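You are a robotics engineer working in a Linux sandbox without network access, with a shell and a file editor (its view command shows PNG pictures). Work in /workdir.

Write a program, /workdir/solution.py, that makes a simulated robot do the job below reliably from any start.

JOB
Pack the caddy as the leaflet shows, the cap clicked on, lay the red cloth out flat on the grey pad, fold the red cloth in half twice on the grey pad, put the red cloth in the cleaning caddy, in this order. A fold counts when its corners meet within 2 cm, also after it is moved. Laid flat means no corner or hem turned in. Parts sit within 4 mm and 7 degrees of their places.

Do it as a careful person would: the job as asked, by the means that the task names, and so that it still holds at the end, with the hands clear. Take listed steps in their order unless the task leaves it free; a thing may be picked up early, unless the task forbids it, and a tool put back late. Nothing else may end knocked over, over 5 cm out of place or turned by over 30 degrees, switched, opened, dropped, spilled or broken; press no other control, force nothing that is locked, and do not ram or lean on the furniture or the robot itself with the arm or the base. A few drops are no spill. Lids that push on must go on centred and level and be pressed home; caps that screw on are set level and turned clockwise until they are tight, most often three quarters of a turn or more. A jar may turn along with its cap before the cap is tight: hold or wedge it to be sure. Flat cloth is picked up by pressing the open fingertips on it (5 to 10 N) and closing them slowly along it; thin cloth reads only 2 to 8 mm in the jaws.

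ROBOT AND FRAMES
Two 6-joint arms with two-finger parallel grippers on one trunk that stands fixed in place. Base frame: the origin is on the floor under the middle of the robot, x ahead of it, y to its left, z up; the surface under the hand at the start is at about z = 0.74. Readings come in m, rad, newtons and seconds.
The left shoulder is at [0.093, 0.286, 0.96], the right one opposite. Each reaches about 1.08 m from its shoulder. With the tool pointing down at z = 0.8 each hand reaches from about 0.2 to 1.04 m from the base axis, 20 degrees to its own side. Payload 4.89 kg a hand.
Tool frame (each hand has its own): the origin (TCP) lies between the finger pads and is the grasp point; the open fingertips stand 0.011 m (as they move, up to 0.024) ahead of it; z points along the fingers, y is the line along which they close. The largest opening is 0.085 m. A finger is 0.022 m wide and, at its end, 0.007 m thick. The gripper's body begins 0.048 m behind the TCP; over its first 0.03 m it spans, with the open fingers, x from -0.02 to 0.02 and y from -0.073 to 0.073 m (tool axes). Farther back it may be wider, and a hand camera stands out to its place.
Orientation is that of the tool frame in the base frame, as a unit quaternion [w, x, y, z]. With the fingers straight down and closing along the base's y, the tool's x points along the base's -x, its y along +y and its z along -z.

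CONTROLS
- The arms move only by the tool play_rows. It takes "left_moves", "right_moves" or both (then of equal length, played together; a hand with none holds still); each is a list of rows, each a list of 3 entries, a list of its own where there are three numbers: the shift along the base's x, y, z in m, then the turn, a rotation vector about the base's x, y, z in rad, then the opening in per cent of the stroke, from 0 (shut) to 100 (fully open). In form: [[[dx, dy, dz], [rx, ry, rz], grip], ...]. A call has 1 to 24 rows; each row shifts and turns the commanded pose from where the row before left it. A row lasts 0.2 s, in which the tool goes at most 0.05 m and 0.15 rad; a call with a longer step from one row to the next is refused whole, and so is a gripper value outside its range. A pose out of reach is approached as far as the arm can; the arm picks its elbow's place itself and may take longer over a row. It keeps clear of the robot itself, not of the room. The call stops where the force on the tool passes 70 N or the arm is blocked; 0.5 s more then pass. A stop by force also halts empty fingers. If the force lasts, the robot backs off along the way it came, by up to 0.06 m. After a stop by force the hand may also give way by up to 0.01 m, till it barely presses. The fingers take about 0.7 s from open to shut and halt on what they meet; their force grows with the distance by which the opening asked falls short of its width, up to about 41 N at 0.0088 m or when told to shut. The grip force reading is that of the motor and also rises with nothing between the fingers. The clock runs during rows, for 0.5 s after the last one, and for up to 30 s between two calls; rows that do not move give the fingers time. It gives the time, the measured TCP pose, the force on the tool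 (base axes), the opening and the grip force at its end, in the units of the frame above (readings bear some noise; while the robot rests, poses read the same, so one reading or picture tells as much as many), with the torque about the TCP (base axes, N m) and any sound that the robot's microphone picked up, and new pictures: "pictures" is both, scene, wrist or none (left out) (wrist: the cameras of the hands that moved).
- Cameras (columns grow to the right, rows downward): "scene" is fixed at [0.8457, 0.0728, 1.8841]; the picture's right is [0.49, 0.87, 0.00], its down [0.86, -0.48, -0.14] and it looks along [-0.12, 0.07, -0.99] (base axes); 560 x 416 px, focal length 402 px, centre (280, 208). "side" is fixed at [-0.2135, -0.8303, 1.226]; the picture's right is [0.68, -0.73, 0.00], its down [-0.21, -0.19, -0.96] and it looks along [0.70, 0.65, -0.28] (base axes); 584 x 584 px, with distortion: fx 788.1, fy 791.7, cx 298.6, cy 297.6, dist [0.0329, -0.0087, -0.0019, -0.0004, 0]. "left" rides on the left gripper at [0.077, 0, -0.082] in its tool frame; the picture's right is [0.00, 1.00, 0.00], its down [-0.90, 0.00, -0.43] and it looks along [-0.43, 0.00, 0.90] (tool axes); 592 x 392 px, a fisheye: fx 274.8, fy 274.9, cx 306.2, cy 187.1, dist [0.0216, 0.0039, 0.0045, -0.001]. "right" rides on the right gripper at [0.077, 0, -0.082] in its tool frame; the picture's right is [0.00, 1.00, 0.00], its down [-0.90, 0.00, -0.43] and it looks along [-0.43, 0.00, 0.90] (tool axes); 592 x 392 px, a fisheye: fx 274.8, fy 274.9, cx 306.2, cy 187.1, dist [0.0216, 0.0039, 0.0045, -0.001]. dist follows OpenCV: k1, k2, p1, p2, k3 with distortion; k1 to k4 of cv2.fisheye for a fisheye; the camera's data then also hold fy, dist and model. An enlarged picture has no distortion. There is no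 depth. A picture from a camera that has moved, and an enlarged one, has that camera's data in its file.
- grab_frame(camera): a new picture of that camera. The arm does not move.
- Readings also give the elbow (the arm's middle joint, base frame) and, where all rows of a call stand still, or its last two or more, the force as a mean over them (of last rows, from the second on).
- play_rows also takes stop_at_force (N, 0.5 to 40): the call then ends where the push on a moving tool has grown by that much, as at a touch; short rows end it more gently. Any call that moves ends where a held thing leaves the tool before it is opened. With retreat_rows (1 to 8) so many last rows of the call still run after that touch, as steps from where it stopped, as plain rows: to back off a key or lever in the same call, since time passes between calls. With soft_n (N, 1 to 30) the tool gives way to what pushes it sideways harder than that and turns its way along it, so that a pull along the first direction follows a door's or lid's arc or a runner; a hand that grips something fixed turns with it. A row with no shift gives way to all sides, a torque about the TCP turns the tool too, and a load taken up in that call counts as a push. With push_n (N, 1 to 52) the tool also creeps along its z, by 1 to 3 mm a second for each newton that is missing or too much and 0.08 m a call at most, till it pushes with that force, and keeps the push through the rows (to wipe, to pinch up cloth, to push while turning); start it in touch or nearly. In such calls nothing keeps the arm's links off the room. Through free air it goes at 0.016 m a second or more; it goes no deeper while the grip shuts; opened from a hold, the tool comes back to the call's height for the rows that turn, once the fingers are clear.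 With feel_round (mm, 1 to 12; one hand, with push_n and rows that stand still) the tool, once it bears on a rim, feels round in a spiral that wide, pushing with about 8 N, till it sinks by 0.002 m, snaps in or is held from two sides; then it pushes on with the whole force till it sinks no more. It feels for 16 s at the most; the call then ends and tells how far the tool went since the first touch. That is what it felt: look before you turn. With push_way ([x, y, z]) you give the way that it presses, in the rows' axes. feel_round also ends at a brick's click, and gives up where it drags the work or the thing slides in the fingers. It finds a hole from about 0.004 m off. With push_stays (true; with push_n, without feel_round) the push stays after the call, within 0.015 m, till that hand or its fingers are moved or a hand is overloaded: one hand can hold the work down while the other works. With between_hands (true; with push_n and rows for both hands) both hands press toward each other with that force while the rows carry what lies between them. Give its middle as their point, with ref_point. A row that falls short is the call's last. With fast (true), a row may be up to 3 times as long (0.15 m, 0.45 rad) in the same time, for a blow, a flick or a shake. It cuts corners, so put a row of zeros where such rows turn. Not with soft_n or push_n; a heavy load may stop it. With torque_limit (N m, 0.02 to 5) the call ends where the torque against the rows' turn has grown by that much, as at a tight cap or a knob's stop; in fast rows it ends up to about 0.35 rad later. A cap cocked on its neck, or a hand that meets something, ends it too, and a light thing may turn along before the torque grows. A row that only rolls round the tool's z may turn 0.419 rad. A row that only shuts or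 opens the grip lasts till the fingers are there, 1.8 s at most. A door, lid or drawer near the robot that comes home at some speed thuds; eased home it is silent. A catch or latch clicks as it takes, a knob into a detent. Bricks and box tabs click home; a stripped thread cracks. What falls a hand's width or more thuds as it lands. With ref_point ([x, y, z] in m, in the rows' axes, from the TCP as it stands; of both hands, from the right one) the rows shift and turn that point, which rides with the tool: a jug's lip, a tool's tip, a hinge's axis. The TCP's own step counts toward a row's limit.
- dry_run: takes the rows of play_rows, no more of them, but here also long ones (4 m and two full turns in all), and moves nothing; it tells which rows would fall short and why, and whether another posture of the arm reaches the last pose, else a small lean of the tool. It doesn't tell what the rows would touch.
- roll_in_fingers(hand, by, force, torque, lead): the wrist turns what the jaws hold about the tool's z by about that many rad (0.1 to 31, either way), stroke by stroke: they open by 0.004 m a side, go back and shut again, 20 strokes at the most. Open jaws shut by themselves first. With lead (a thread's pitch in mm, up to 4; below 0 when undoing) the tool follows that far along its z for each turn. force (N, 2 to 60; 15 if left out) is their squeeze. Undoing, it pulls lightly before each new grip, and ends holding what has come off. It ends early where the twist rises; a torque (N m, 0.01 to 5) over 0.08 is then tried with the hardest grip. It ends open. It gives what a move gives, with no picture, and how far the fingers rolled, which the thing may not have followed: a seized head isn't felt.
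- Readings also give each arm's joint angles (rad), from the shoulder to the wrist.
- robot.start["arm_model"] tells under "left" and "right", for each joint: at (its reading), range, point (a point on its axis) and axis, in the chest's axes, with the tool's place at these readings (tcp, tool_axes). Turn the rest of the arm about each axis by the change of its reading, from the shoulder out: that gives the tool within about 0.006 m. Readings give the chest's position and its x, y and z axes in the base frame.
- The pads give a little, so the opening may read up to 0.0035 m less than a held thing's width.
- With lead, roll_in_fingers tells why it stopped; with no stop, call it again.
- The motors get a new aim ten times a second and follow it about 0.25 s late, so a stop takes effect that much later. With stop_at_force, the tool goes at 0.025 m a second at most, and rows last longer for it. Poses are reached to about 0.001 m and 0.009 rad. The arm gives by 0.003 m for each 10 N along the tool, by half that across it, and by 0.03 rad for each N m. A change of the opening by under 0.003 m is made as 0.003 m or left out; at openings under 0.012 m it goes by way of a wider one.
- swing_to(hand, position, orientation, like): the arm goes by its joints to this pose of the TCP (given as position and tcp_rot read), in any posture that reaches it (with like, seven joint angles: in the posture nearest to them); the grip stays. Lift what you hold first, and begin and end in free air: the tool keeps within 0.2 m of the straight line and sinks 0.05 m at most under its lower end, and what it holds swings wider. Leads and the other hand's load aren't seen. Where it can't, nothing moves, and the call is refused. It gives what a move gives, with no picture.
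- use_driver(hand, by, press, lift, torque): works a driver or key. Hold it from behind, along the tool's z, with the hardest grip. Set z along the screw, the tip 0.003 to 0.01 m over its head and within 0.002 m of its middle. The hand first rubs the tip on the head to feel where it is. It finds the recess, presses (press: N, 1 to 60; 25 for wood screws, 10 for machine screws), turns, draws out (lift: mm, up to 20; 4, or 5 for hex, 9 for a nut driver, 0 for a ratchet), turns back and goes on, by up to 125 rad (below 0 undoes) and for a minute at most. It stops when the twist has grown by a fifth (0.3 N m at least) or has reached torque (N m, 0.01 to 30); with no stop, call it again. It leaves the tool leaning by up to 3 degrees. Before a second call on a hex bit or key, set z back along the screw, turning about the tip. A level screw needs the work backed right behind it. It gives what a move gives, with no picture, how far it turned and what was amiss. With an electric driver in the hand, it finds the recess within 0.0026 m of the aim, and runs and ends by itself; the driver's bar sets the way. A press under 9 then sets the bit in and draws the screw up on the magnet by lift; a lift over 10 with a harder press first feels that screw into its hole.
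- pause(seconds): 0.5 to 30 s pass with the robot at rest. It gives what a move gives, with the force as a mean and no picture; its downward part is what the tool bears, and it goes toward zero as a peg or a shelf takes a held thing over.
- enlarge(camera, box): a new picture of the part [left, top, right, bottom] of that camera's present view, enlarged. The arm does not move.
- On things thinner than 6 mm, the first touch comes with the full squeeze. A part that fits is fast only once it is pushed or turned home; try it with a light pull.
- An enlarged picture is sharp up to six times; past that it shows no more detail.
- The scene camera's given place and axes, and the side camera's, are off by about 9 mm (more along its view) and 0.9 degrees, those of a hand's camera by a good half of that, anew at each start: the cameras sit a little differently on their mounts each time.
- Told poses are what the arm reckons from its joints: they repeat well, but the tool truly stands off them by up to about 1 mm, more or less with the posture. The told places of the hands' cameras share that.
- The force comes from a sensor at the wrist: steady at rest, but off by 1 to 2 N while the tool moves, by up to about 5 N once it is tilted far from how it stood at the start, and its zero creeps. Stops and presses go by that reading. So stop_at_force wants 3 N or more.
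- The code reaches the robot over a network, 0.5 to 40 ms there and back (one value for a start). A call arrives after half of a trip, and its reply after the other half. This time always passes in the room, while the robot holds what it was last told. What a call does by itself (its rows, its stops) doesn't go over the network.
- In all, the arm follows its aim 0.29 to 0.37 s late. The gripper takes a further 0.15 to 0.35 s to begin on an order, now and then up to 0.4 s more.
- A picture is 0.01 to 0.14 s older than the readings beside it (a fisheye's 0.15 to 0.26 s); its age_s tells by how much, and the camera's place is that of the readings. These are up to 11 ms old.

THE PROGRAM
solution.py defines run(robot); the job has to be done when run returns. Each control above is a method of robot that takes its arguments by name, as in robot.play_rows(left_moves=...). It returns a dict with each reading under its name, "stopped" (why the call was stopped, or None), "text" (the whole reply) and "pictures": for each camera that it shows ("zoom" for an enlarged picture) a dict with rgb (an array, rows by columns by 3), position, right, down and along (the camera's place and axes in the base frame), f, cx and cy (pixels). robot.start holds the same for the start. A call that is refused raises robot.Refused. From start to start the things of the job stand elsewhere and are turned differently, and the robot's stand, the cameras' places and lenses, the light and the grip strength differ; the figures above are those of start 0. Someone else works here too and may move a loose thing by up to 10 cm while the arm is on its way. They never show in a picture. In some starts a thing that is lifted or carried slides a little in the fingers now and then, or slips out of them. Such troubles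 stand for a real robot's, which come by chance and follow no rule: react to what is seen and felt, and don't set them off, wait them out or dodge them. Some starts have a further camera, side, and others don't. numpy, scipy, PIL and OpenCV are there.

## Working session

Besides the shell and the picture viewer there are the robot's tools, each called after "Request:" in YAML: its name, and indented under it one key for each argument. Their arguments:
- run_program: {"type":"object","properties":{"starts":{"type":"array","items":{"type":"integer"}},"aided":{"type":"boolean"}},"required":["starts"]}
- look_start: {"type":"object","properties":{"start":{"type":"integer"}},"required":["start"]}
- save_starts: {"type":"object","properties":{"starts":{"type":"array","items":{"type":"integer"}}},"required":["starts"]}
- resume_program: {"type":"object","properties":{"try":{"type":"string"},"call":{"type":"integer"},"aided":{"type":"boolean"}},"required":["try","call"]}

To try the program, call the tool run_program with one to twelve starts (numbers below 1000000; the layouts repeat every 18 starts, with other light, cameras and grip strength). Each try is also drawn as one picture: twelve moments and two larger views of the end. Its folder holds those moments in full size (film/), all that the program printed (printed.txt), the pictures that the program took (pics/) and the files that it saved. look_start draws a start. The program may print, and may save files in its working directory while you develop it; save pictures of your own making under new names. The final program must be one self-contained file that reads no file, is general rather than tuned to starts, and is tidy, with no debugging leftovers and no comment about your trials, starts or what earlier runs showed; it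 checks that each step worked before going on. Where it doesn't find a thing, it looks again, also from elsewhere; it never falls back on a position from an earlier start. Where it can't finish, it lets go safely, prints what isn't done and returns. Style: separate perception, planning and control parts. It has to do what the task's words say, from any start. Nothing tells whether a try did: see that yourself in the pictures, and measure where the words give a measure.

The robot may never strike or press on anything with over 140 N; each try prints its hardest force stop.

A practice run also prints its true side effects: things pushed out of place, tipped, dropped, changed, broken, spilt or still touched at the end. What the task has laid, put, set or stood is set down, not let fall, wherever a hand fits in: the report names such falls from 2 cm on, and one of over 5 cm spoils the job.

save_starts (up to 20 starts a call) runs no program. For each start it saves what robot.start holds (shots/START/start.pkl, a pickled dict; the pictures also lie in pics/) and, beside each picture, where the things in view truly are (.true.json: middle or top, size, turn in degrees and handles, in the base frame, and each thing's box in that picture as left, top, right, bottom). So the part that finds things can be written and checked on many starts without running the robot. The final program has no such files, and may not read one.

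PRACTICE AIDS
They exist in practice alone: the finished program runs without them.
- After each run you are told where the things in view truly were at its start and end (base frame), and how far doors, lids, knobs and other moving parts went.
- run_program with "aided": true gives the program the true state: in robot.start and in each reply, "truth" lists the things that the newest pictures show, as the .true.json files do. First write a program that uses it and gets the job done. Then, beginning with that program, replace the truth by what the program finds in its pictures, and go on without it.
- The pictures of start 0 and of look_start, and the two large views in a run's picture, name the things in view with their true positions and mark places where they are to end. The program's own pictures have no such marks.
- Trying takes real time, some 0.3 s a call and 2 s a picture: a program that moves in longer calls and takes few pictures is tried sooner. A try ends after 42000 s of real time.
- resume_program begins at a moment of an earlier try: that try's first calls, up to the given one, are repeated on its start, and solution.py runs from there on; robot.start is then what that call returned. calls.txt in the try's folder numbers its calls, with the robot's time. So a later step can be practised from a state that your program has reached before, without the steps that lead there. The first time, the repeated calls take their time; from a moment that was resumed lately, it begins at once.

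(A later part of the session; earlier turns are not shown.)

```bash
cd /workdir/dev; cat src/00_head.py src/10_geom.py src/40_cloth.py src/90_job.py
```

```text
"""Pack the cleaning caddy, then spread, fold and stow the red cloth."""

import copy
import functools
import heapq
import itertools
import math

import cv2
import numpy as np
from scipy import ndimage
from scipy.spatial import ConvexHull
from scipy.spatial.distance import cdist
from scipy.spatial.transform import Rotation

HANDS = ("left", "right")
SIDES = {"left": 1.0, "right": -1.0}
STROKE = 0.085
UP = np.array([0.0, 0.0, 1.0])


class Trouble(Exception):
    """A step cannot go on as planned."""


class Stopped(Trouble):
    """The robot ended a motion early."""


class Hopeless(Exception):
    """A step cannot be done, and trying again would not help."""
# ======================================================================================
# Geometry
# ======================================================================================

def unit(v):
    v = np.asarray(v, float)
    return v / max(np.linalg.norm(v), 1e-12)


def turn(vector):
    """Rotation matrix of a rotation vector."""
    return cv2.Rodrigues(np.asarray(vector, float))[0]


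def turn_between(a, b):
    """Rotation vector, in base axes, that takes orientation a to orientation b."""
    return Rotation.from_matrix(b @ a.T).as_rotvec()


def wrap(angle, period=2 * math.pi):
    return (angle + period / 2) % period - period / 2


def heading(angle):
    return np.array([math.cos(angle), math.sin(angle), 0.0])


def bearing(v):
    return math.atan2(v[1], v[0])


def at_height(point, z):
    return np.array([point[0], point[1], z], float)


def brick(x, y, z):
    return list(itertools.product(x, y, z))


def tool_axes(yaw=0.0, lean=0.0):
    """Fingers down and closing across the heading yaw, leaning toward it by lean."""
    return turn(UP * yaw) @ turn([0.0, -lean, 0.0]) @ np.diag([-1.0, 1.0, -1.0])


class Pose:
    """A position p and an orientation R."""

    def __init__(self, p, R=None):
        self.p = np.array(p, float)
        self.R = np.eye(3) if R is None else np.array(R, float)

    def __matmul__(self, other):
        return Pose(self.p + self.R @ other.p, self.R @ other.R)

    def inverse(self):
        return Pose(-self.R.T @ self.p, self.R.T)

    def apply(self, points):
        return np.asarray(points, float) @ self.R.T + self.p

    def shifted(self, shift):
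        return Pose(self.p + shift, self.R)

    def raised(self, height):
        return self.shifted(UP * height)

    def nudged(self, change):
        """Shifted by change[:3] and turned by change[3:], both in the parent's axes."""
        return Pose(self.p + change[:3], turn(change[3:6]) @ self.R)

    def toward(self, other, part):
        return Pose(self.p + part * (other.p - self.p),
                    turn(part * turn_between(self.R, other.R)) @ self.R)


class Box:
    """An obstacle; a round one is a cylinder about its own z."""

    def __init__(self, pose, size, is_round=False):
        self.pose, self.half, self.round = pose, np.array(size, float) / 2, is_round


class Boxes:
    """Several boxes, stacked so that many points are tested at once."""

    def __init__(self, boxes):
        self.p = np.reshape([b.pose.p for b in boxes], (-1, 3))
        self.R = np.reshape([b.pose.R for b in boxes], (-1, 3, 3))
        self.half = np.reshape([b.half for b in boxes], (-1, 3))
        self.round = np.array([b.round for b in boxes], bool)

    def local(self, points):
        return (np.reshape(points, (1, -1, 3)) - self.p[:, None]) @ self.R

    def distances(self, points):
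        """From each point to the nearest box; below zero inside."""
        local = np.abs(self.local(points))
        local[self.round, :, 0] = np.linalg.norm(local[self.round, :, :2], axis=-1)
        local[self.round, :, 1] = 0.0
        beyond = local - self.half[:, None]
        return (np.linalg.norm(np.maximum(beyond, 0), axis=-1)
                + np.minimum(beyond.max(-1), 0)).min(0, initial=1.0)

    def gap(self, balls):
        return float((self.distances(balls[:, :3]) - balls[:, 3]).min())

    def hide(self, eye, points):
        """Which of the points lie inside a box, or behind one as seen from the eye."""
        start = self.local(eye)
        way = self.local(points) - start
        way[np.abs(way) < 1e-9] = 1e-9
        a, b = ((side * self.half[:, None] - start) / way for side in (1, -1))
        enters, leaves = np.minimum(a, b).max(-1), np.maximum(a, b).min(-1)
        return ((enters < np.minimum(leaves, 1.0)) & (leaves > 0)).any(0)
# ======================================================================================
# Perception: the cloth
# ======================================================================================

CLOTH_SIDE = 0.296
# With no, one and two folds: the limits of the sides along and across the first fold, and of unevenness.
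LIMITS = (((0.288, 0.308), (0.288, 0.308), 0.008),
          ((0.284, 0.307), (0.138, 0.156), 0.01),
          ((0.126, 0.163), (0.138, 0.163), 0.014))


def disc(radius):
    return cv2.getStructuringElement(cv2.MORPH_ELLIPSE, (2 * radius + 1,) * 2)


class Edge:
    """A stretch of the cloth's outline, with a point for each millimetre and the cloth on its left."""

    def __init__(self, line, merit=0.0):
        self.line, self.merit = line, merit
        self.length = Sheet.STEP * (len(line) - 1)

    def at(self, run):
        """The point this far along, and the way out of the cloth there."""
        index = int(np.clip(run / Sheet.STEP, 0, len(self.line) - 1))
        near = self.line[max(index - 22, 0):index + 23]
        return self.line[index], np.cross(unit(near[-1] - near[0]), UP)


def straight_edge(points, origin, out):
    """The outward normal and the offset of the line through points that face about this way from the origin."""
    side = np.cross(UP, out)
    depth, across, weights = (points - origin) @ out, (points - origin) @ side, np.ones(len(points))
    if len(points) < 20:
        raise Trouble("an edge of the cloth is not to be seen")
    for scale in (0.008, 0.004, 0.002, 0.002):
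        slope, offset = np.polyfit(across, depth, 1, w=weights)
        inside = offset + slope * across - depth
        weights = 1 / (1 + (inside / np.where(inside > 0, scale, 2 * scale)) ** 2)
    normal = unit(out - slope * side)
    return normal, normal @ (origin + offset * out)


def meeting(first, second, height):
    """Where two straight edges meet."""
    return at_height(np.linalg.solve([first[0][:2], second[0][:2]], [first[1], second[1]]), height)


class Sheet:
    """The cloth as one view shows it, laid onto a level plane; share is how much of it lies open."""

    STEP = 0.001

    def __init__(self, view, centre, size, table):
        self.plan = Plan(centre, size, self.STEP)
        self.rgb = cv2.GaussianBlur(self.plan.picture(view), (0, 0), 0.8)
        self.colours = Colours(self.rgb)
        self.seen = self.plan.seen(view) & within(table, self.plan.points, -0.004)
        self.mask = self.segment()
        self.share = self.mask.sum() * (self.STEP / CLOTH_SIDE) ** 2
        self.outline = np.zeros((0, 3))
        if self.share:
            contour = cv2.findContours(self.mask, cv2.RETR_EXTERNAL, cv2.CHAIN_APPROX_NONE)[0][0]
            self.outline = self.evenly(self.plan.point(contour[:, 0]))

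    def segment(self):
        """The checks that are red or pink, and the white ones among and beside them."""
        colours = self.colours
        pink = cv2.morphologyEx((colours.pink & self.seen).astype(np.uint8), cv2.MORPH_OPEN, disc(1))
        labels, count = ndimage.label(cv2.morphologyEx(pink, cv2.MORPH_CLOSE, disc(10)))
        sizes = np.bincount(labels.ravel(), minlength=2)[1:]
        if sizes.max() * self.STEP ** 2 < 0.001:
            return np.zeros_like(pink)
        core = ndimage.binary_fill_holes(labels == 1 + sizes.argmax()).astype(np.uint8)
        weight = (core & pink).astype(np.float32)
        red = self.rgb[..., 0]
        usual = cv2.blur(red * weight, (61, 61)) / (cv2.blur(weight, (61, 61)) + 1e-6)
        white = ((red > 0.72 * usual) & (colours.redness > -0.1) & ~colours.wood & ~colours.yellow
                 & (cv2.dilate(core, disc(22)) > 0) & self.seen)
        mask = cv2.morphologyEx((white | (weight > 0)).astype(np.uint8), cv2.MORPH_OPEN, disc(1))
        mask = cv2.morphologyEx(mask | cv2.erode(core, disc(5)), cv2.MORPH_CLOSE, disc(2))
        labels, _ = ndimage.label(mask)
        return ndimage.binary_fill_holes(
            labels == 1 + np.bincount(labels.ravel())[1:].argmax()).astype(np.uint8)

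    def evenly(self, points):
        """A closed line, smoothed, counterclockwise and with a point for each millimetre."""
        points = ndimage.gaussian_filter1d(points, 1.2, axis=0, mode="wrap")
        if np.cross(points - points.mean(0), np.roll(points, -1, 0) - points)[:, 2].sum() < 0:
            points = points[::-1]
        points = np.vstack([points, points[:1]])
        run = np.append(0.0, np.cumsum(np.linalg.norm(np.diff(points, axis=0), axis=1)))
        return np.column_stack([np.interp(np.arange(0, run[-1], self.STEP), run, c) for c in points.T])

    def bends(self, reach=16):
        """By how much the outline turns left round each of its points."""
        line = self.outline
        ahead, behind = np.roll(line, -reach, 0) - line, line - np.roll(line, reach, 0)
        return np.arctan2(np.cross(behind, ahead)[:, 2], (behind * ahead).sum(1))

    def alignment(self):
        """0 to 1 for each point of the outline: how well the checks run along it, as at a hem."""
        line = ndimage.gaussian_filter1d(self.outline, 6, axis=0, mode="wrap")
        inward = np.cross(UP, np.roll(line, -1, 0) - np.roll(line, 1, 0))
        inward /= np.linalg.norm(inward, axis=1, keepdims=True)
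        cells = self.plan.cell(line[:, None] + np.arange(0.003, 0.0245, self.STEP)[:, None] * inward[:, None])
        strip = cv2.remap(self.colours.redness.astype(np.float32), *np.float32(cells.transpose(2, 0, 1)),
                          cv2.INTER_LINEAR)

        def along(values):
            return ndimage.uniform_filter1d(values, 43, axis=0, mode="wrap")

        base = along(strip).mean(1) ** 2
        stripes = along(strip).var(1) * np.maximum(along(strip.mean(1) ** 2) - base, 0.0)
        return 2 * np.sqrt(stripes) / (along((strip ** 2).mean(1)) - base + 1e-9)

    def hems(self):
        """Stretches of the outline that are hems rather than folds, the best first."""
        count, bends = len(self.outline), self.bends()
        peaks = (bends == ndimage.maximum_filter1d(bends, 21, mode="wrap")) & (bends > 0.55)
        worth = np.clip(self.alignment() - 0.55, -0.2, 0.25) / 0.25
        worth[peaks & (bends > 1.15) | (bends < -1.0)] = -count
        line, peaks, hems = np.vstack([self.outline] * 3), np.flatnonzero(np.tile(peaks, 3)), []
        first, size = np.meshgrid(np.arange(count, 2 * count, 2), np.arange(60, min(300, count // 2), 2))
        early, late = line[first + 30] - line[first], line[first + size] - line[first + size - 30]
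        least = 0.7 if self.share > 0.35 else 0.15
        straight = (early * late).sum(-1) > least * (early ** 2).sum(-1)
        while first.size:
            total = np.cumsum(np.tile(worth, 3))
            merits = np.where(straight, total[first + size] - total[first - 1], 0.0)
            if merits.max() < 25:
                break
            a, b = first.flat[merits.argmax()], (first + size).flat[merits.argmax()]
            worth[np.arange(a, b) % count] = -count
            a = min(peaks[(peaks > a - 36) & (peaks < a + 10)], key=lambda i: abs(i - a), default=a)
            b = min(peaks[(peaks < b + 36) & (peaks > b - 10)], key=lambda i: abs(i - b), default=b)
            hems.append(Edge(line[a:b + 1], self.STEP * merits.max()))
        return hems

    def tips(self, shunned=None):
        """Where the outline juts out; first what looks like a corner and is far from the shunned point."""
        bends, aligned = self.bends(25), self.alignment()
        peaks = np.flatnonzero((bends == ndimage.maximum_filter1d(bends, 41, mode="wrap")) & (bends > 0.5))
        scores = np.minimum(bends, 1.6) + np.roll(aligned, 28) + np.roll(aligned, -28)
        if shunned is not None:
            scores += 10 * np.linalg.norm(self.outline - shunned, axis=1)
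        return self.outline[peaks[np.argsort(-scores[peaks])]]

    def ends(self):
        """The two points of the outline that lie farthest apart."""
        points = self.outline[::3]
        return points[list(np.unravel_index(cdist(points, points).argmax(), (len(points),) * 2))]

    def at(self, layer, points):
        """What a layer of the plan holds at these points."""
        cells = np.clip(self.plan.cell(points).round().astype(int), 0, len(layer) - 1)
        return layer[cells[:, 1], cells[:, 0]]

    def in_view(self, points):
        """Which of the points are well away from the table's edge and from what hides the cloth."""
        return self.at(cv2.erode(self.seen.astype(np.uint8), disc(6)), points) > 0

    def breadth(self, origin, out, beyond):
        """How broad the cloth is from this far on, going from the origin in the direction out."""
        line = self.outline[(self.outline - origin) @ out > beyond]
        return np.ptp(line @ np.cross(UP, out)) if len(line) else 0.0

    def end(self, corner, out, way):
        """The Pose of the doubled cloth's end that faces about out: at its corners, with x toward its spine."""
        line = self.outline[self.in_view(self.outline)]
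        inward, onward = (corner - line) @ out, (line - corner) @ way
        end = straight_edge(line[(np.abs(inward) < 0.025) & (np.abs(onward - 0.075) < 0.055)], corner, out)
        hem = straight_edge(line[(np.abs(onward) < 0.025) & (np.abs(inward - 0.05) < 0.03)], corner, -way)
        return Pose(meeting(end, hem, corner[2]), turn(UP * (bearing(way) + bearing(end[0]) - bearing(out))))

    def depth(self, points):
        """How far inside the outline the points lie; below zero outside."""
        return (np.where(self.at(self.mask, points) > 0, 1.0, -1.0)
                * cdist(np.asarray(points)[:, :2], self.outline[:, :2]).min(1))


class Quad:
    """Four straight edges fitted to a sheet's outline; edge i runs from corner i to the next.

    Edge 0 faces away from the robot. blunt tells how far each corner lies from the cloth.
    """

    def __init__(self, sheet):
        self.sheet, line, shown = sheet, sheet.outline, sheet.in_view(sheet.outline)
        middle, _, angle = cv2.minAreaRect((1000 * line[:, :2]).astype(np.float32))
        middle, edges = at_height(np.array(middle) / 1000, sheet.plan.z), []
        for quarter in range(4):
            out = heading(wrap(math.radians(angle), math.pi / 2) + quarter * math.pi / 2)
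            depth, across = (line - middle) @ out, np.abs((line - middle) @ np.cross(UP, out))
            near = (depth > 0.6 * depth.max()) & (across < 0.85 * across.max())
            edges.append(straight_edge(line[near & shown if (near & shown).sum() > 40 else near], middle, out))
        self.outs, offsets = map(np.array, zip(*edges))
        self.corners = np.array([meeting(edges[i - 1], edges[i], middle[2]) for i in range(4)])
        self.middle = self.corners.mean(0)
        self.lengths = np.linalg.norm(np.roll(self.corners, -1, 0) - self.corners, axis=1)
        self.blunt = cdist(self.corners, line).min(1) * sheet.in_view(self.corners)
        self.ragged = np.abs((offsets - line[shown] @ self.outs.T).min(1)).max(initial=0.0)

    def midpoint(self, edge):
        return (self.corners[edge] + self.corners[(edge + 1) % 4]) / 2

    def flaw(self, folds, leeway=0.0):
        """Why this is not the whole cloth, lying neatly with so many folds, the first at edge 0; None if it is."""
        along, across, ragged = LIMITS[folds]
        if not all(least < side < most for side, (least, most) in zip(self.lengths, (along, across) * 2)):
            return "its sides measure %s mm" % np.round(1000 * self.lengths).astype(int).tolist()
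        if max(self.ragged, self.blunt.max() - 0.003) > ragged + leeway:
            return "its outline is ragged"
        return None
# ======================================================================================
# The job
# ======================================================================================

class Job:
    """Takes the steps in their order, and keeps the list of what is still to do."""

    CLOTH_STEPS = ["lay the cloth flat", "fold it once", "fold it again", "put it in the caddy"]

    def __init__(self, robot):
        room = Room()
        self.rig = Rig(robot, room)
        self.survey = Survey(self.rig, room)
        self.packer = Packer(self.rig, room, self.survey)
        self.folder = Folder(self.rig, room, self.survey)
        self.to_do = ["pack the " + part.name for part in PARTS] + self.CLOTH_STEPS

    def work(self):
        self.survey.begin()
        checkpoint(self.rig, "begin")  #D
        for part in PARTS:
            self.survey.overview()
            self.packer.pack(part)
            self.to_do.pop(0)
            checkpoint(self.rig, part.name.split()[-1])  #D
        for attempt in range(8):
            self.to_do = list(self.CLOTH_STEPS)
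            try:
                if attempt:
                    self.folder.free_hands()
                return self.see_to_cloth()
            except Trouble as trouble:
                print("Starting afresh with the cloth, as %s." % trouble)
                log("TROUBLE afresh", trouble)  #D
        raise Hopeless("the cloth does not come out right")

    def see_to_cloth(self):
        quad = self.folder.lay_flat()
        checkpoint(self.rig, "flat")  #D
        self.to_do.pop(0)
        quad, keeper, spine = self.folder.fold_once(quad)
        self.to_do.pop(0)
        quad = self.folder.fold_again(quad, keeper, spine)
        self.to_do.pop(0)
        self.folder.stow(quad, -SIDES[keeper])
        self.to_do.pop(0)

    def let_go(self):
        """Sets down what the hands hold and takes them clear, as far as that can be done."""
        worker = self.packer if len(self.to_do) > len(self.CLOTH_STEPS) else self.folder
        for step in (worker.free_hands, self.rig.park):
            try:
                step()
            except Trouble as trouble:
                print("While letting go: %s." % trouble)


def run(robot):
    debug_start(robot)  #D
    job = Job(robot)
    try:
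        job.work()
    except (Trouble, Hopeless) as reason:
        log("GIVING UP", reason)  #D
        print("Giving up, as %s." % reason)
        job.let_go()
    except Exception: log(traceback.format_exc())  #D
    print("Not done: %s." % ", ".join(job.to_do) if job.to_do else "The job is done.")
```

```bash
cd /workdir/dev; cat src/70_ctl.py src/72_survey.py
```

```text
# ======================================================================================
# Control: the robot's motions and senses
# ======================================================================================

ROW_SHIFT, ROW_TURN, ROWS_PER_CALL = 0.046, 0.144, 24
PARKING = {"left": Pose([0.45, 0.5, 1.05], tool_axes()), "right": Pose([0.45, -0.5, 1.05], tool_axes())}


def other_hand(hand):
    return HANDS[hand == HANDS[0]]


class Rig:
    """Keeps the newest readings, turns poses into rows and takes the pictures."""

    def __init__(self, robot, room):
        self.robot, self.room = robot, room
        self.reading = robot.start
        chest = np.array(robot.start["chest position"])
        self.arms = {h: ArmModel(robot.start["arm_model"][h], chest) for h in HANDS}
        self.cameras = {name: Camera(name, robot.start["pictures"][name],
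                                     self.pose(name) if name in HANDS else None)
                        for name in HANDS + ("scene",)}
        self.asked = {h: self.gap(h) for h in HANDS}
        self.loads = dict.fromkeys(HANDS)
        self.still = True

    def pose(self, hand):
        w, x, y, z = self.reading[hand + "_tcp_rot"]
        return Pose(self.reading[hand + "_position"], Rotation.from_quat([x, y, z, w]).as_matrix())

    def gap(self, hand):
        return self.reading[hand + "_finger_gap"]

    def force(self, hand):
        return np.array(self.reading[hand + "_wrist_force"])

    def squeeze(self, hand):
        return self.reading[hand + "_grip_force"]

    def heard(self, *sounds):
        return any(line.startswith("heard") and sound in line
                   for line in self.reading["text"].splitlines() for sound in sounds)

    def balls(self, hand):
        return self.arms[hand].balls(self.pose(hand), self.gap(hand))

    def play(self, paths, gaps=None, **options):
        """Plays one row for each pose of the hands' paths; tells whether a touch ended it."""
        count = len(next(iter(paths.values())))
        gaps = {h: np.broadcast_to((gaps or {}).get(h, self.asked[h]), count) for h in paths}
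        last = {h: self.pose(h) for h in paths}
        for hand, path in paths.items():
            if not all(self.arms[hand].reaches(pose, 0.001) for pose in path):
                raise Trouble("the %s hand cannot reach along its path" % hand)
        for first in range(0, count, ROWS_PER_CALL):
            moves = {}
            for hand, path in paths.items():
                rows = []
                for i in range(first, min(first + ROWS_PER_CALL, count)):
                    self.asked[hand] = float(np.clip(gaps[hand][i], 0.0, STROKE))
                    rows.append([(path[i].p - last[hand].p).tolist(),
                                 turn_between(last[hand].R, path[i].R).tolist(),
                                 100.0 * self.asked[hand] / STROKE])
                    last[hand] = path[i]
                moves[hand + "_moves"] = rows
            try:
                self.reading, self.still = self.robot.play_rows(**moves, **options), False
            except self.robot.Refused as refusal:
                raise Trouble("the robot refused a move: %s" % refusal) from refusal
            played(self, paths, count, options)  #D
            reason = self.reading["stopped"]
            if reason and ("as much as was asked" in reason
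                           or "feel_round" in options and "left the tool" not in reason):
                return True
            if reason:
                raise Stopped(reason)
        return False

    def move(self, goals, gaps=None, step=ROW_SHIFT, **options):
        """Moves the hands together along straight lines through their lists of poses."""
        goals = {h: [self.pose(h)] + (g if isinstance(g, list) else [g]) for h, g in goals.items()}
        paths = {h: [] for h in goals}
        for leg in range(1, len(next(iter(goals.values())))):
            count = 1
            for poses in goals.values():
                a, b = poses[leg - 1], poses[leg]
                count = max(count, math.ceil(np.linalg.norm(b.p - a.p) / step),
                            math.ceil(np.linalg.norm(turn_between(a.R, b.R)) / ROW_TURN))
            for hand, poses in goals.items():
                paths[hand] += [poses[leg - 1].toward(poses[leg], (i + 1) / count)
                                for i in range(count)]
        return self.play(paths, gaps, **options)

    def grip(self, gaps, rows=1, **options):
        """Takes the fingers to these openings, in so many rows."""
        return self.play({h: [self.pose(h)] * rows for h in gaps},
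                         {h: np.linspace(self.asked[h], g, rows + 1)[1:] for h, g in gaps.items()},
                         **options)

    def travel(self, hand, goal, gap=None):
        """Takes the hand, with what it holds, round the obstacles to the goal."""
        widest = max(self.gap(hand), gap or 0.0)
        other = self.balls(other_hand(hand))
        if ball_gap(self.arms[hand].balls(goal, self.gap(hand) if gap is None else gap), other) < -0.008:
            raise Trouble("the hands are in each other's way")
        route = plan_route(self.arms[hand], self.pose(hand), goal, widest, self.room, other, self.loads[hand])
        self.move({hand: route}, None if gap is None else {hand: gap})

    def parked(self, hand):
        return np.linalg.norm(self.pose(hand).p - PARKING[hand].p) < 0.01

    def park(self, *hands):
        """Takes the hands out of each other's way and out of the scene camera's view."""
        for hand in sorted(hands or HANDS, key=lambda h: self.pose(h).p[0]):
            if not self.parked(hand):
                self.travel(hand, PARKING[hand])

    def rest(self, seconds=0.5):
        self.reading, self.still = self.robot.pause(seconds=seconds), True

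    def view(self, camera, take, key):
        if not self.still:
            self.rest()
        balls = [self.balls(hand) for hand in HANDS if hand != camera]
        if camera in HANDS:
            tool, own = self.pose(camera), placed_balls(self.pose(camera), self.gap(camera))
            balls.append(own[tool.inverse().apply(own[:, :3])[:, 2] > -0.06])
        blockers = np.vstack(balls) + [0.0, 0.0, 0.0, 0.002]
        reply = take()
        pictured(self, camera, reply)  #D
        return View(self.cameras[camera], reply["pictures"][key], blockers)

    def look(self, camera):
        return self.view(camera, lambda: self.robot.grab_frame(camera=camera), camera)

    def zoom(self, camera, point, size):
        """An enlarged view that is about this high (m) at the point."""
        own = self.cameras[camera]
        eye = (self.pose(camera) @ own.mount if camera in HANDS else own.mount) @ own.correction
        shape = np.array([1.0, 1.0]) if camera in HANDS else own.lens.size / own.lens.size[1]
        half = min(own.lens.f[0] * math.atan(size / 2 / np.linalg.norm(point - eye.p)), 190.0) * shape
        middle = np.clip(own.lens.pixels(eye.inverse().apply(point)), half, own.lens.size - half)
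        box = [int(v) for v in np.concatenate([middle - half, middle + half])]
        return self.view(camera, lambda: self.robot.enlarge(camera=camera, box=box), "zoom")
# ======================================================================================
# Control: looking
# ======================================================================================

FAIR_FIT, GOOD_FIT, SURE_FIT = 0.55, 0.68, 0.79


class Survey:
    """Takes pictures, and keeps the room up to date with what they show."""

    def __init__(self, rig, room):
        self.rig, self.room = rig, room
        self.views = {part: [] for part in PARTS}
        self.cap_known = False

    def begin(self):
        """Finds the pad and the table, and from the pad's outline how each camera sits on its mount."""
        rig, room = self.rig, self.room
        rig.move(PARKING)
        scene = rig.look("scene")
        room.pad = seen = Pad.spot(scene) or self.search_pad()
        room.leaflet = spot_leaflet(scene, room.pad)
        for _ in range(2):
            views = self.pad_views("left") + self.pad_views("right")
            guess = next(filter(None, map(Pad.spot, views)), room.pad)
            room.pad, shares = calibrate(guess, views, 0.05, 0.01)
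            log("calibrated", room.pad.p, np.round(shares, 2))  #D
            if np.median(shares) > 0.6:
                break
        room.pad = calibrate(self.touch_pad(), views, 0.005)[0]
        log("touched", room.pad.p)  #D
        rig.park()
        aim_camera(scene, seen.p, room.pad.p)
        calibrate(room.pad, [rig.zoom("scene", room.pad.p, 0.56)], 1e-5)
        room.outline = spot_table(scene, room.pad)
        runs = np.arange(Pad.SIDE / 2, 0.4, 0.002)
        room.brink = runs[within(room.outline, room.pad.apply(np.outer(runs, [-1, 0, 0])))].max(initial=runs[0])
        self.touch_brink()

    def search_pad(self):
        """Looks for the pad again, then with each hand's camera from high up."""
        rig = self.rig
        pad = Pad.spot(rig.look("scene"))
        for hand in HANDS:
            if pad is None:
                rig.move({hand: Pose([0.55, 0.12 * SIDES[hand], 1.15], tool_axes())})
                pad = Pad.spot(rig.look(hand))
                rig.move({hand: PARKING[hand]})
        if pad is None:
            raise Hopeless("the grey pad is not to be seen")
        return pad

    def touch_brink(self):
        """Feels with the side of the shut fingers just where the table ends."""
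        rig, room = self.rig, self.room
        ahead = room.pad.R[:, 0]
        tool = Pose(room.pad.apply([-room.brink - 0.011, -0.05, finger_reach(0.0) - 0.018]),
                    tool_axes(bearing(ahead)))
        rig.travel("right", tool.shifted(-0.04 * ahead), 0.0)
        touched = (rig.move({"right": tool.shifted(-0.008 * ahead)}, step=0.005, stop_at_force=4.0)
                   or rig.move({"right": tool.shifted(0.012 * ahead)}, step=0.001, stop_at_force=3.0))
        if touched:
            room.brink -= (rig.pose("right").p - tool.p) @ ahead
        log("brink", touched, room.brink, room.pad.p[0] - room.brink, rig.force("right"))  #D
        rig.move({"right": tool.shifted(-0.04 * ahead)})

    def touch_pad(self):
        """The pad's pose, with its height as the shut fingertips feel it."""
        rig, pad = self.rig, self.room.pad
        tool = Pose(pad.apply([-0.08, -0.06, finger_reach(0.0)]), tool_axes())
        rig.travel("right", tool.raised(0.04), 0.0)
        touched = (rig.move({"right": tool.raised(0.006)}, step=0.005, stop_at_force=4.0)
                   or rig.move({"right": tool.raised(-0.008)}, step=0.001, stop_at_force=3.0))
        height = rig.pose("right").p[2] - tool.p[2]
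        rig.move({"right": tool.raised(0.04)})
        return pad.raised(height) if touched and abs(height) < 0.006 else pad

    def pad_views(self, hand):
        """Views of the pad from all round, taken with one hand."""
        rig, side, views = self.rig, SIDES[hand], []
        rig.park(other_hand(hand))
        for yaws, leans in (((0.0,), (0.45,)), ((-1.5 * side, -1.2 * side), (-0.2, 0.0, 0.2)),
                            ((0.0,), (-0.1, 0.1)), ((1.5 * side, 1.2 * side), (-0.2, 0.0, 0.2)),
                            ((2.6 * side, 2.2 * side), (-0.5, -0.7))):
            pose = plan_look(rig.arms[hand], rig.cameras[hand].mount, self.room.pad.p, 0.38,
                             self.room, yaws, leans)
            if pose:
                rig.travel(hand, pose)
                views.append(rig.look(hand))
        return views

    def screened(self, view, without=None):
        return view.behind(self.room.boxes(without, cloth=False))

    def overview(self):
        """Finds the caddy, the leaflet, the loose parts and the cloth with the scene camera."""
        rig, room = self.rig, self.room
        rig.park()
        scene = rig.look("scene")
        room.leaflet = spot_leaflet(scene, room.pad)
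        room.caddy = rough = Caddy.spot(scene, room.table) or room.caddy or self.search_caddy()
        zooms = [rig.zoom("scene", rough.raised(Caddy.HEIGHT).p, 0.42)]
        room.caddy = Caddy.refine(rough, [zooms[0].behind(room.part_boxes())], 0.01)[0]
        earlier, room.loose = room.loose, {}
        for part in (BOTTLE, ERASER, BRUSH, CAP):
            if part in room.packed:
                continue
            hints = [scene.on_level(middle, room.table + 0.02)
                     for middle in colour_blobs(self.screened(scene), part.key, room.outline)[:3]]
            best = FAIR_FIT
            for hint in ([earlier[part].p] if part in earlier else []) + hints:
                view = next((z for z in zooms if z.frames(hint, 75)), None)
                if view is None:
                    view = rig.zoom("scene", hint, 0.42)
                    zooms.append(view)
                best = max(best, self.spot(part, view, best))
                if best > SURE_FIT:
                    break
        room.heap = spot_heap(scene.behind(room.part_boxes()), room.table, room.outline)
        told(self)  #D

    def sweep(self, near):
        """Yields slanting views of the whole table, taken with the hands from a point outward and from two sides."""
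        pad = self.room.pad
        grid = pad.apply(brick((-0.08, 0.14), (-0.55, -0.3, 0.0, 0.3, 0.55), (0.0,)))
        points = [at_height(near, pad.p[2])] + sorted(grid, key=lambda point: np.linalg.norm(point - near))
        for yaws, point in itertools.product(((0.0, 0.6, -0.6), (1.3, -1.3)), points):
            hand = HANDS[int(point[1] < pad.p[1])]
            if self.peer(hand, point, 0.36, yaws=yaws, leans=(0.3, 0.45, 0.15, 0.0)):
                yield self.rig.zoom(hand, point, 0.42)

    def search_caddy(self):
        """Looks for the caddy with the hands' cameras."""
        for view in self.sweep(self.room.pad.p):
            caddy = Caddy.spot(self.rig.look(view.camera.name), self.room.table)
            if caddy:
                self.rig.park()
                return caddy
        raise Hopeless("the caddy is not to be seen")

    def cloth(self):
        """Finds the caddy and the cloth, and takes the cloth's shape; with a hand's camera if need be."""
        room = self.room
        self.overview()
        for view in itertools.chain([None], self.sweep(room.pad.p)):
            if view:
                room.heap = spot_heap(view.behind(room.part_boxes()), room.table, room.outline)
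            if room.heap:
                middle = at_height(room.heap.pose.p, room.level_at(room.heap.pose.p) + 0.002)
                size = max(2 * np.linalg.norm(room.heap.half[:2]) + 0.06, 0.3)
                sheet = self.cloth_round(middle, size, view.camera.name if view else "scene")
                if sheet.share:
                    return sheet
        raise Hopeless("the cloth is not to be seen")

    def cloth_round(self, middle, size, camera="scene"):
        """The cloth as an enlarged view of this size shows it round a point."""
        view = self.rig.zoom(camera, middle, size).behind(self.room.part_boxes() + [self.room.leaflet])
        return Sheet(view, middle, size + 0.04, self.room.outline)

    def spot(self, part, view, least):
        """Seeks a part in a view and notes its pose if the fit passes least; returns the fit, or zero."""
        view = self.screened(view, part)
        pose, score = spot_part(part, view, self.room.outline, self.room.level_at)
        log("  spot", part.name, view.camera.name, round(score, 2), pose and pose.p)  #D
        if score > least:
            self.room.loose[part], self.views[part] = pose, [view]
            self.cap_known &= part is not CAP
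        return score if score > least else 0.0

    def peer(self, hand, point, distance, **choices):
        """Takes the hand's camera to where it looks at the point; tells whether it could."""
        rig = self.rig
        pose = plan_look(rig.arms[hand], rig.cameras[hand].mount, point, distance, self.room, **choices)
        if pose:
            rig.park(other_hand(hand))
            rig.travel(hand, pose, STROKE)
        return pose is not None

    def find(self, part, near):
        """Looks for a part from above, in its seat, in the caddy, and from a point on all over the table."""
        room = self.room
        self.overview()
        if part not in room.loose or np.linalg.norm((room.loose[part].p - room.seat(part).p)[:2]) < 0.03:
            self.check_seat(part)
        if part not in room.loose:
            self.check_tray(part)
        if part not in room.loose and not any(self.spot(part, view, GOOD_FIT) for view in self.sweep(near)):
            raise Hopeless("the %s is not to be seen" % part.name)

    def check_tray(self, part):
        """Seeks a part that has fallen into the caddy or onto its walls, from above and then from aside."""
        rig, room = self.rig, self.room
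        rig.park()
        view = rig.zoom("scene", room.caddy.p, 0.42).behind(room.part_boxes() + [room.leaflet])
        pose, score = max((spot_part(model, view, room.outline, lambda _: room.table + height, PROPPED)
                           for model in ([part, FELT] if part is ERASER else [part])
                           for height in (Caddy.FLOOR, Caddy.WALL_HEIGHT)), key=lambda fit: fit[1])
        log("  on the caddy", round(score, 2), pose and off(rig, part, pose))  #D
        if score > FAIR_FIT and self.peer("right", pose.p, 0.24, leans=np.arange(0.2, 0.9, 0.1)):
            views = [view, self.close_up("right", part, pose)]
            pose, score = refine_part(part, pose, views, PROPPED, WIDE_REACHES)
            log("  from aside", round(score, 2), off(rig, part, pose))  #D
            if score > FAIR_FIT + 0.05:
                room.loose[part], self.views[part] = pose, views

    def close_up(self, hand, part, pose):
        return self.screened(self.rig.zoom(hand, pose.p, 1.1 * part.size.max() + 0.05), part)

    def check_loose(self, hand, part):
        """Takes a close look at a loose part, and finds it anew if it has been moved."""
        room = self.room
        view = self.close_up(hand, part, room.loose[part])
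        pose, score = refine_part(part, room.loose[part], [view])
        unmoved = np.linalg.norm(pose.p - room.loose[part].p) < 0.004
        log("  check", part.name, round(score, 2), off(self.rig, part, pose))  #D
        if score > GOOD_FIT:
            self.views[part] = self.views[part][-2:] + [view] if unmoved else [view]
            room.loose[part] = refine_part(part, pose, self.views[part], reaches=(0.004, 0.003))[0]
            log("  joint", len(self.views[part]), off(self.rig, part, room.loose[part]))  #D
            return room.loose[part]
        propped, score = refine_part(part, pose, self.views[part][-2:] + [view], PROPPED, WIDE_REACHES)
        log("  propped", round(score, 2), off(self.rig, part, propped))  #D
        if not self.spot(part, self.rig.zoom(hand, pose.p, 0.4), max(score - 0.05, FAIR_FIT)):
            if score < GOOD_FIT:
                del room.loose[part]
                raise Trouble("the %s is not where it was seen" % part.name)
            room.loose[part], self.views[part] = propped, self.views[part] + [view]
        return room.loose[part]

    def in_hand(self, hand):
        """The held part's pose in the tool's frame as the hand's camera shows it; None if it does not."""
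        tool, (part, held) = self.rig.pose(hand), self.rig.loads[hand]
        view = self.close_up(hand, part, tool @ held).seen_from(tool)
        tips = Pose([0.0, 0.0, finger_reach(self.rig.gap(hand))])
        guesses = [tips @ Pose(np.zeros(3), turn([0.0, pivot, 0.0])) @ tips.inverse() @ held
                   for pivot in (0.0, 0.15, -0.15)]
        pose, share = max((fit_pose(part, guess, [view], GRIPPED, (0.008, 0.004, 0.002, 0.001))
                           for guess in guesses), key=lambda fit: fit[1])
        log("  in hand", part.name, round(share, 2), (1000 * (pose.p - held.p)).round(1), np.degrees(turn_between(held.R, pose.R)).round(1), off(self.rig, part, tool @ pose))  #D
        return pose if share > 0.35 else None

    def check_cap(self):
        """Looks at an end of the loose cap, to tell its open end from its top."""
        rig, room = self.rig, self.room
        cap = room.loose[CAP]
        for hand in sorted(HANDS, key=lambda h: np.linalg.norm(cap.p - rig.arms[h].base)):
            endwise = wrap(bearing(cap.R[:, 2]) - rig.arms[hand].outward(cap.p), math.pi)
            choices = {} if abs(cap.R[2, 2]) > 0.7 else dict(
                yaws=endwise + np.array([0.0, 0.5, -0.5, 0.8, -0.8]), leans=(0.35, 0.6))
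            if self.peer(hand, cap.p, 0.22, **choices):
                cap = self.check_loose(hand, CAP)
                view = self.views[CAP][-1]
                seen = refine_part(CAP, cap, [view], reaches=(0.003, 0.0015))[0]
                facing = cap.R[:, 2] @ unit(view.pose.p - cap.p)
                log("  hollow", round(hollowness(view, seen), 2), round(facing, 2))  #D
                if abs(facing) > 0.3:
                    if (hollowness(view, seen) > 0.2) == (facing > 0):
                        room.loose[CAP] = Pose(cap.p, cap.R * [1, -1, -1])
                    self.cap_known = True
                    return

    def check_caddy(self, hand, point):
        """Takes a close look at the caddy round a point; returns how far that point has moved."""
        rig, room = self.rig, self.room
        part, held = rig.loads[hand] or (None, None)
        screens = room.part_boxes(part) + (part.boxes(rig.pose(hand) @ held) if part else [])
        before = room.caddy
        pose, share = Caddy.refine(before, [rig.zoom(hand, point, 0.3).behind(screens)])
        log("  caddy", round(share, 2), caddy_off(rig, pose))  #D
        if share < FAIR_FIT:
            wide = rig.look(hand).behind(screens)
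            guesses = [before, Caddy.spot(rig.look("scene"), room.table), Caddy.spot(wide, room.table)]
            pose, share = max((Caddy.refine(guess, [wide], 0.02) for guess in guesses if guess),
                              key=lambda fit: fit[1])
            log("  caddy anew", round(share, 2), caddy_off(rig, pose))  #D
            if share < 0.4:
                raise Trouble("the caddy is not where it was seen")
        room.caddy = pose
        return np.linalg.norm((pose @ before.inverse()).apply(point) - point)

    def track_caddy(self, screen):
        """Looks at the caddy past the hands and a screen."""
        rig, room = self.rig, self.room
        before, screens = room.caddy, room.part_boxes() + [screen]
        pose, share = Caddy.refine(before, [rig.zoom("scene", before.p, 0.42).behind(screens)], 0.01)
        log("  tracked", round(share, 2), caddy_off(rig, pose))  #D
        if share < FAIR_FIT:
            guess = Caddy.spot(rig.look("scene"), room.table) or before
            pose, share = Caddy.refine(guess, [rig.zoom("scene", guess.p, 0.42).behind([screen])], 0.02)
            log("  tracked anew", round(share, 2), caddy_off(rig, pose))  #D
        if share > FAIR_FIT:
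            room.caddy = pose

    def check_seat(self, part):
        """Looks at a part's place; a part that is seen there counts as loose at that pose."""
        room = self.room
        elsewhere, room.loose[part] = room.loose.get(part), room.seat(part).raised(0.01)
        reached = self.peer("right", room.seat(part).p, 0.24, leans=np.arange(0.2, 0.9, 0.1))
        del room.loose[part]
        if not reached:
            raise Trouble("the caddy is out of reach")
        self.check_caddy("right", room.seat(part).p)
        seat = room.seat(part)
        view = self.close_up("right", part, seat)
        fits = [refine_part(part, seat.raised(height), [view], (0.001, 0.001, 0.004, 0.03, 0.03, 0.05),
                            (0.006, 0.004, 0.002)) for height in (0.0, 0.01, 0.02)]
        pose, score = max(fits, key=lambda fit: fit[1] - 4.0 * abs(fit[0].p[2] - seat.p[2]))
        log("  seated", part.name, [round(f[1], 2) for f in fits], (pose.p - seat.p) * 1000, round(part.offset(pose, seat)[1], 3), off(self.rig, part, pose))  #D
        if score > 0.45:
            room.loose[part], self.views[part] = pose, []
        elif elsewhere:
            room.loose[part] = elsewhere
```

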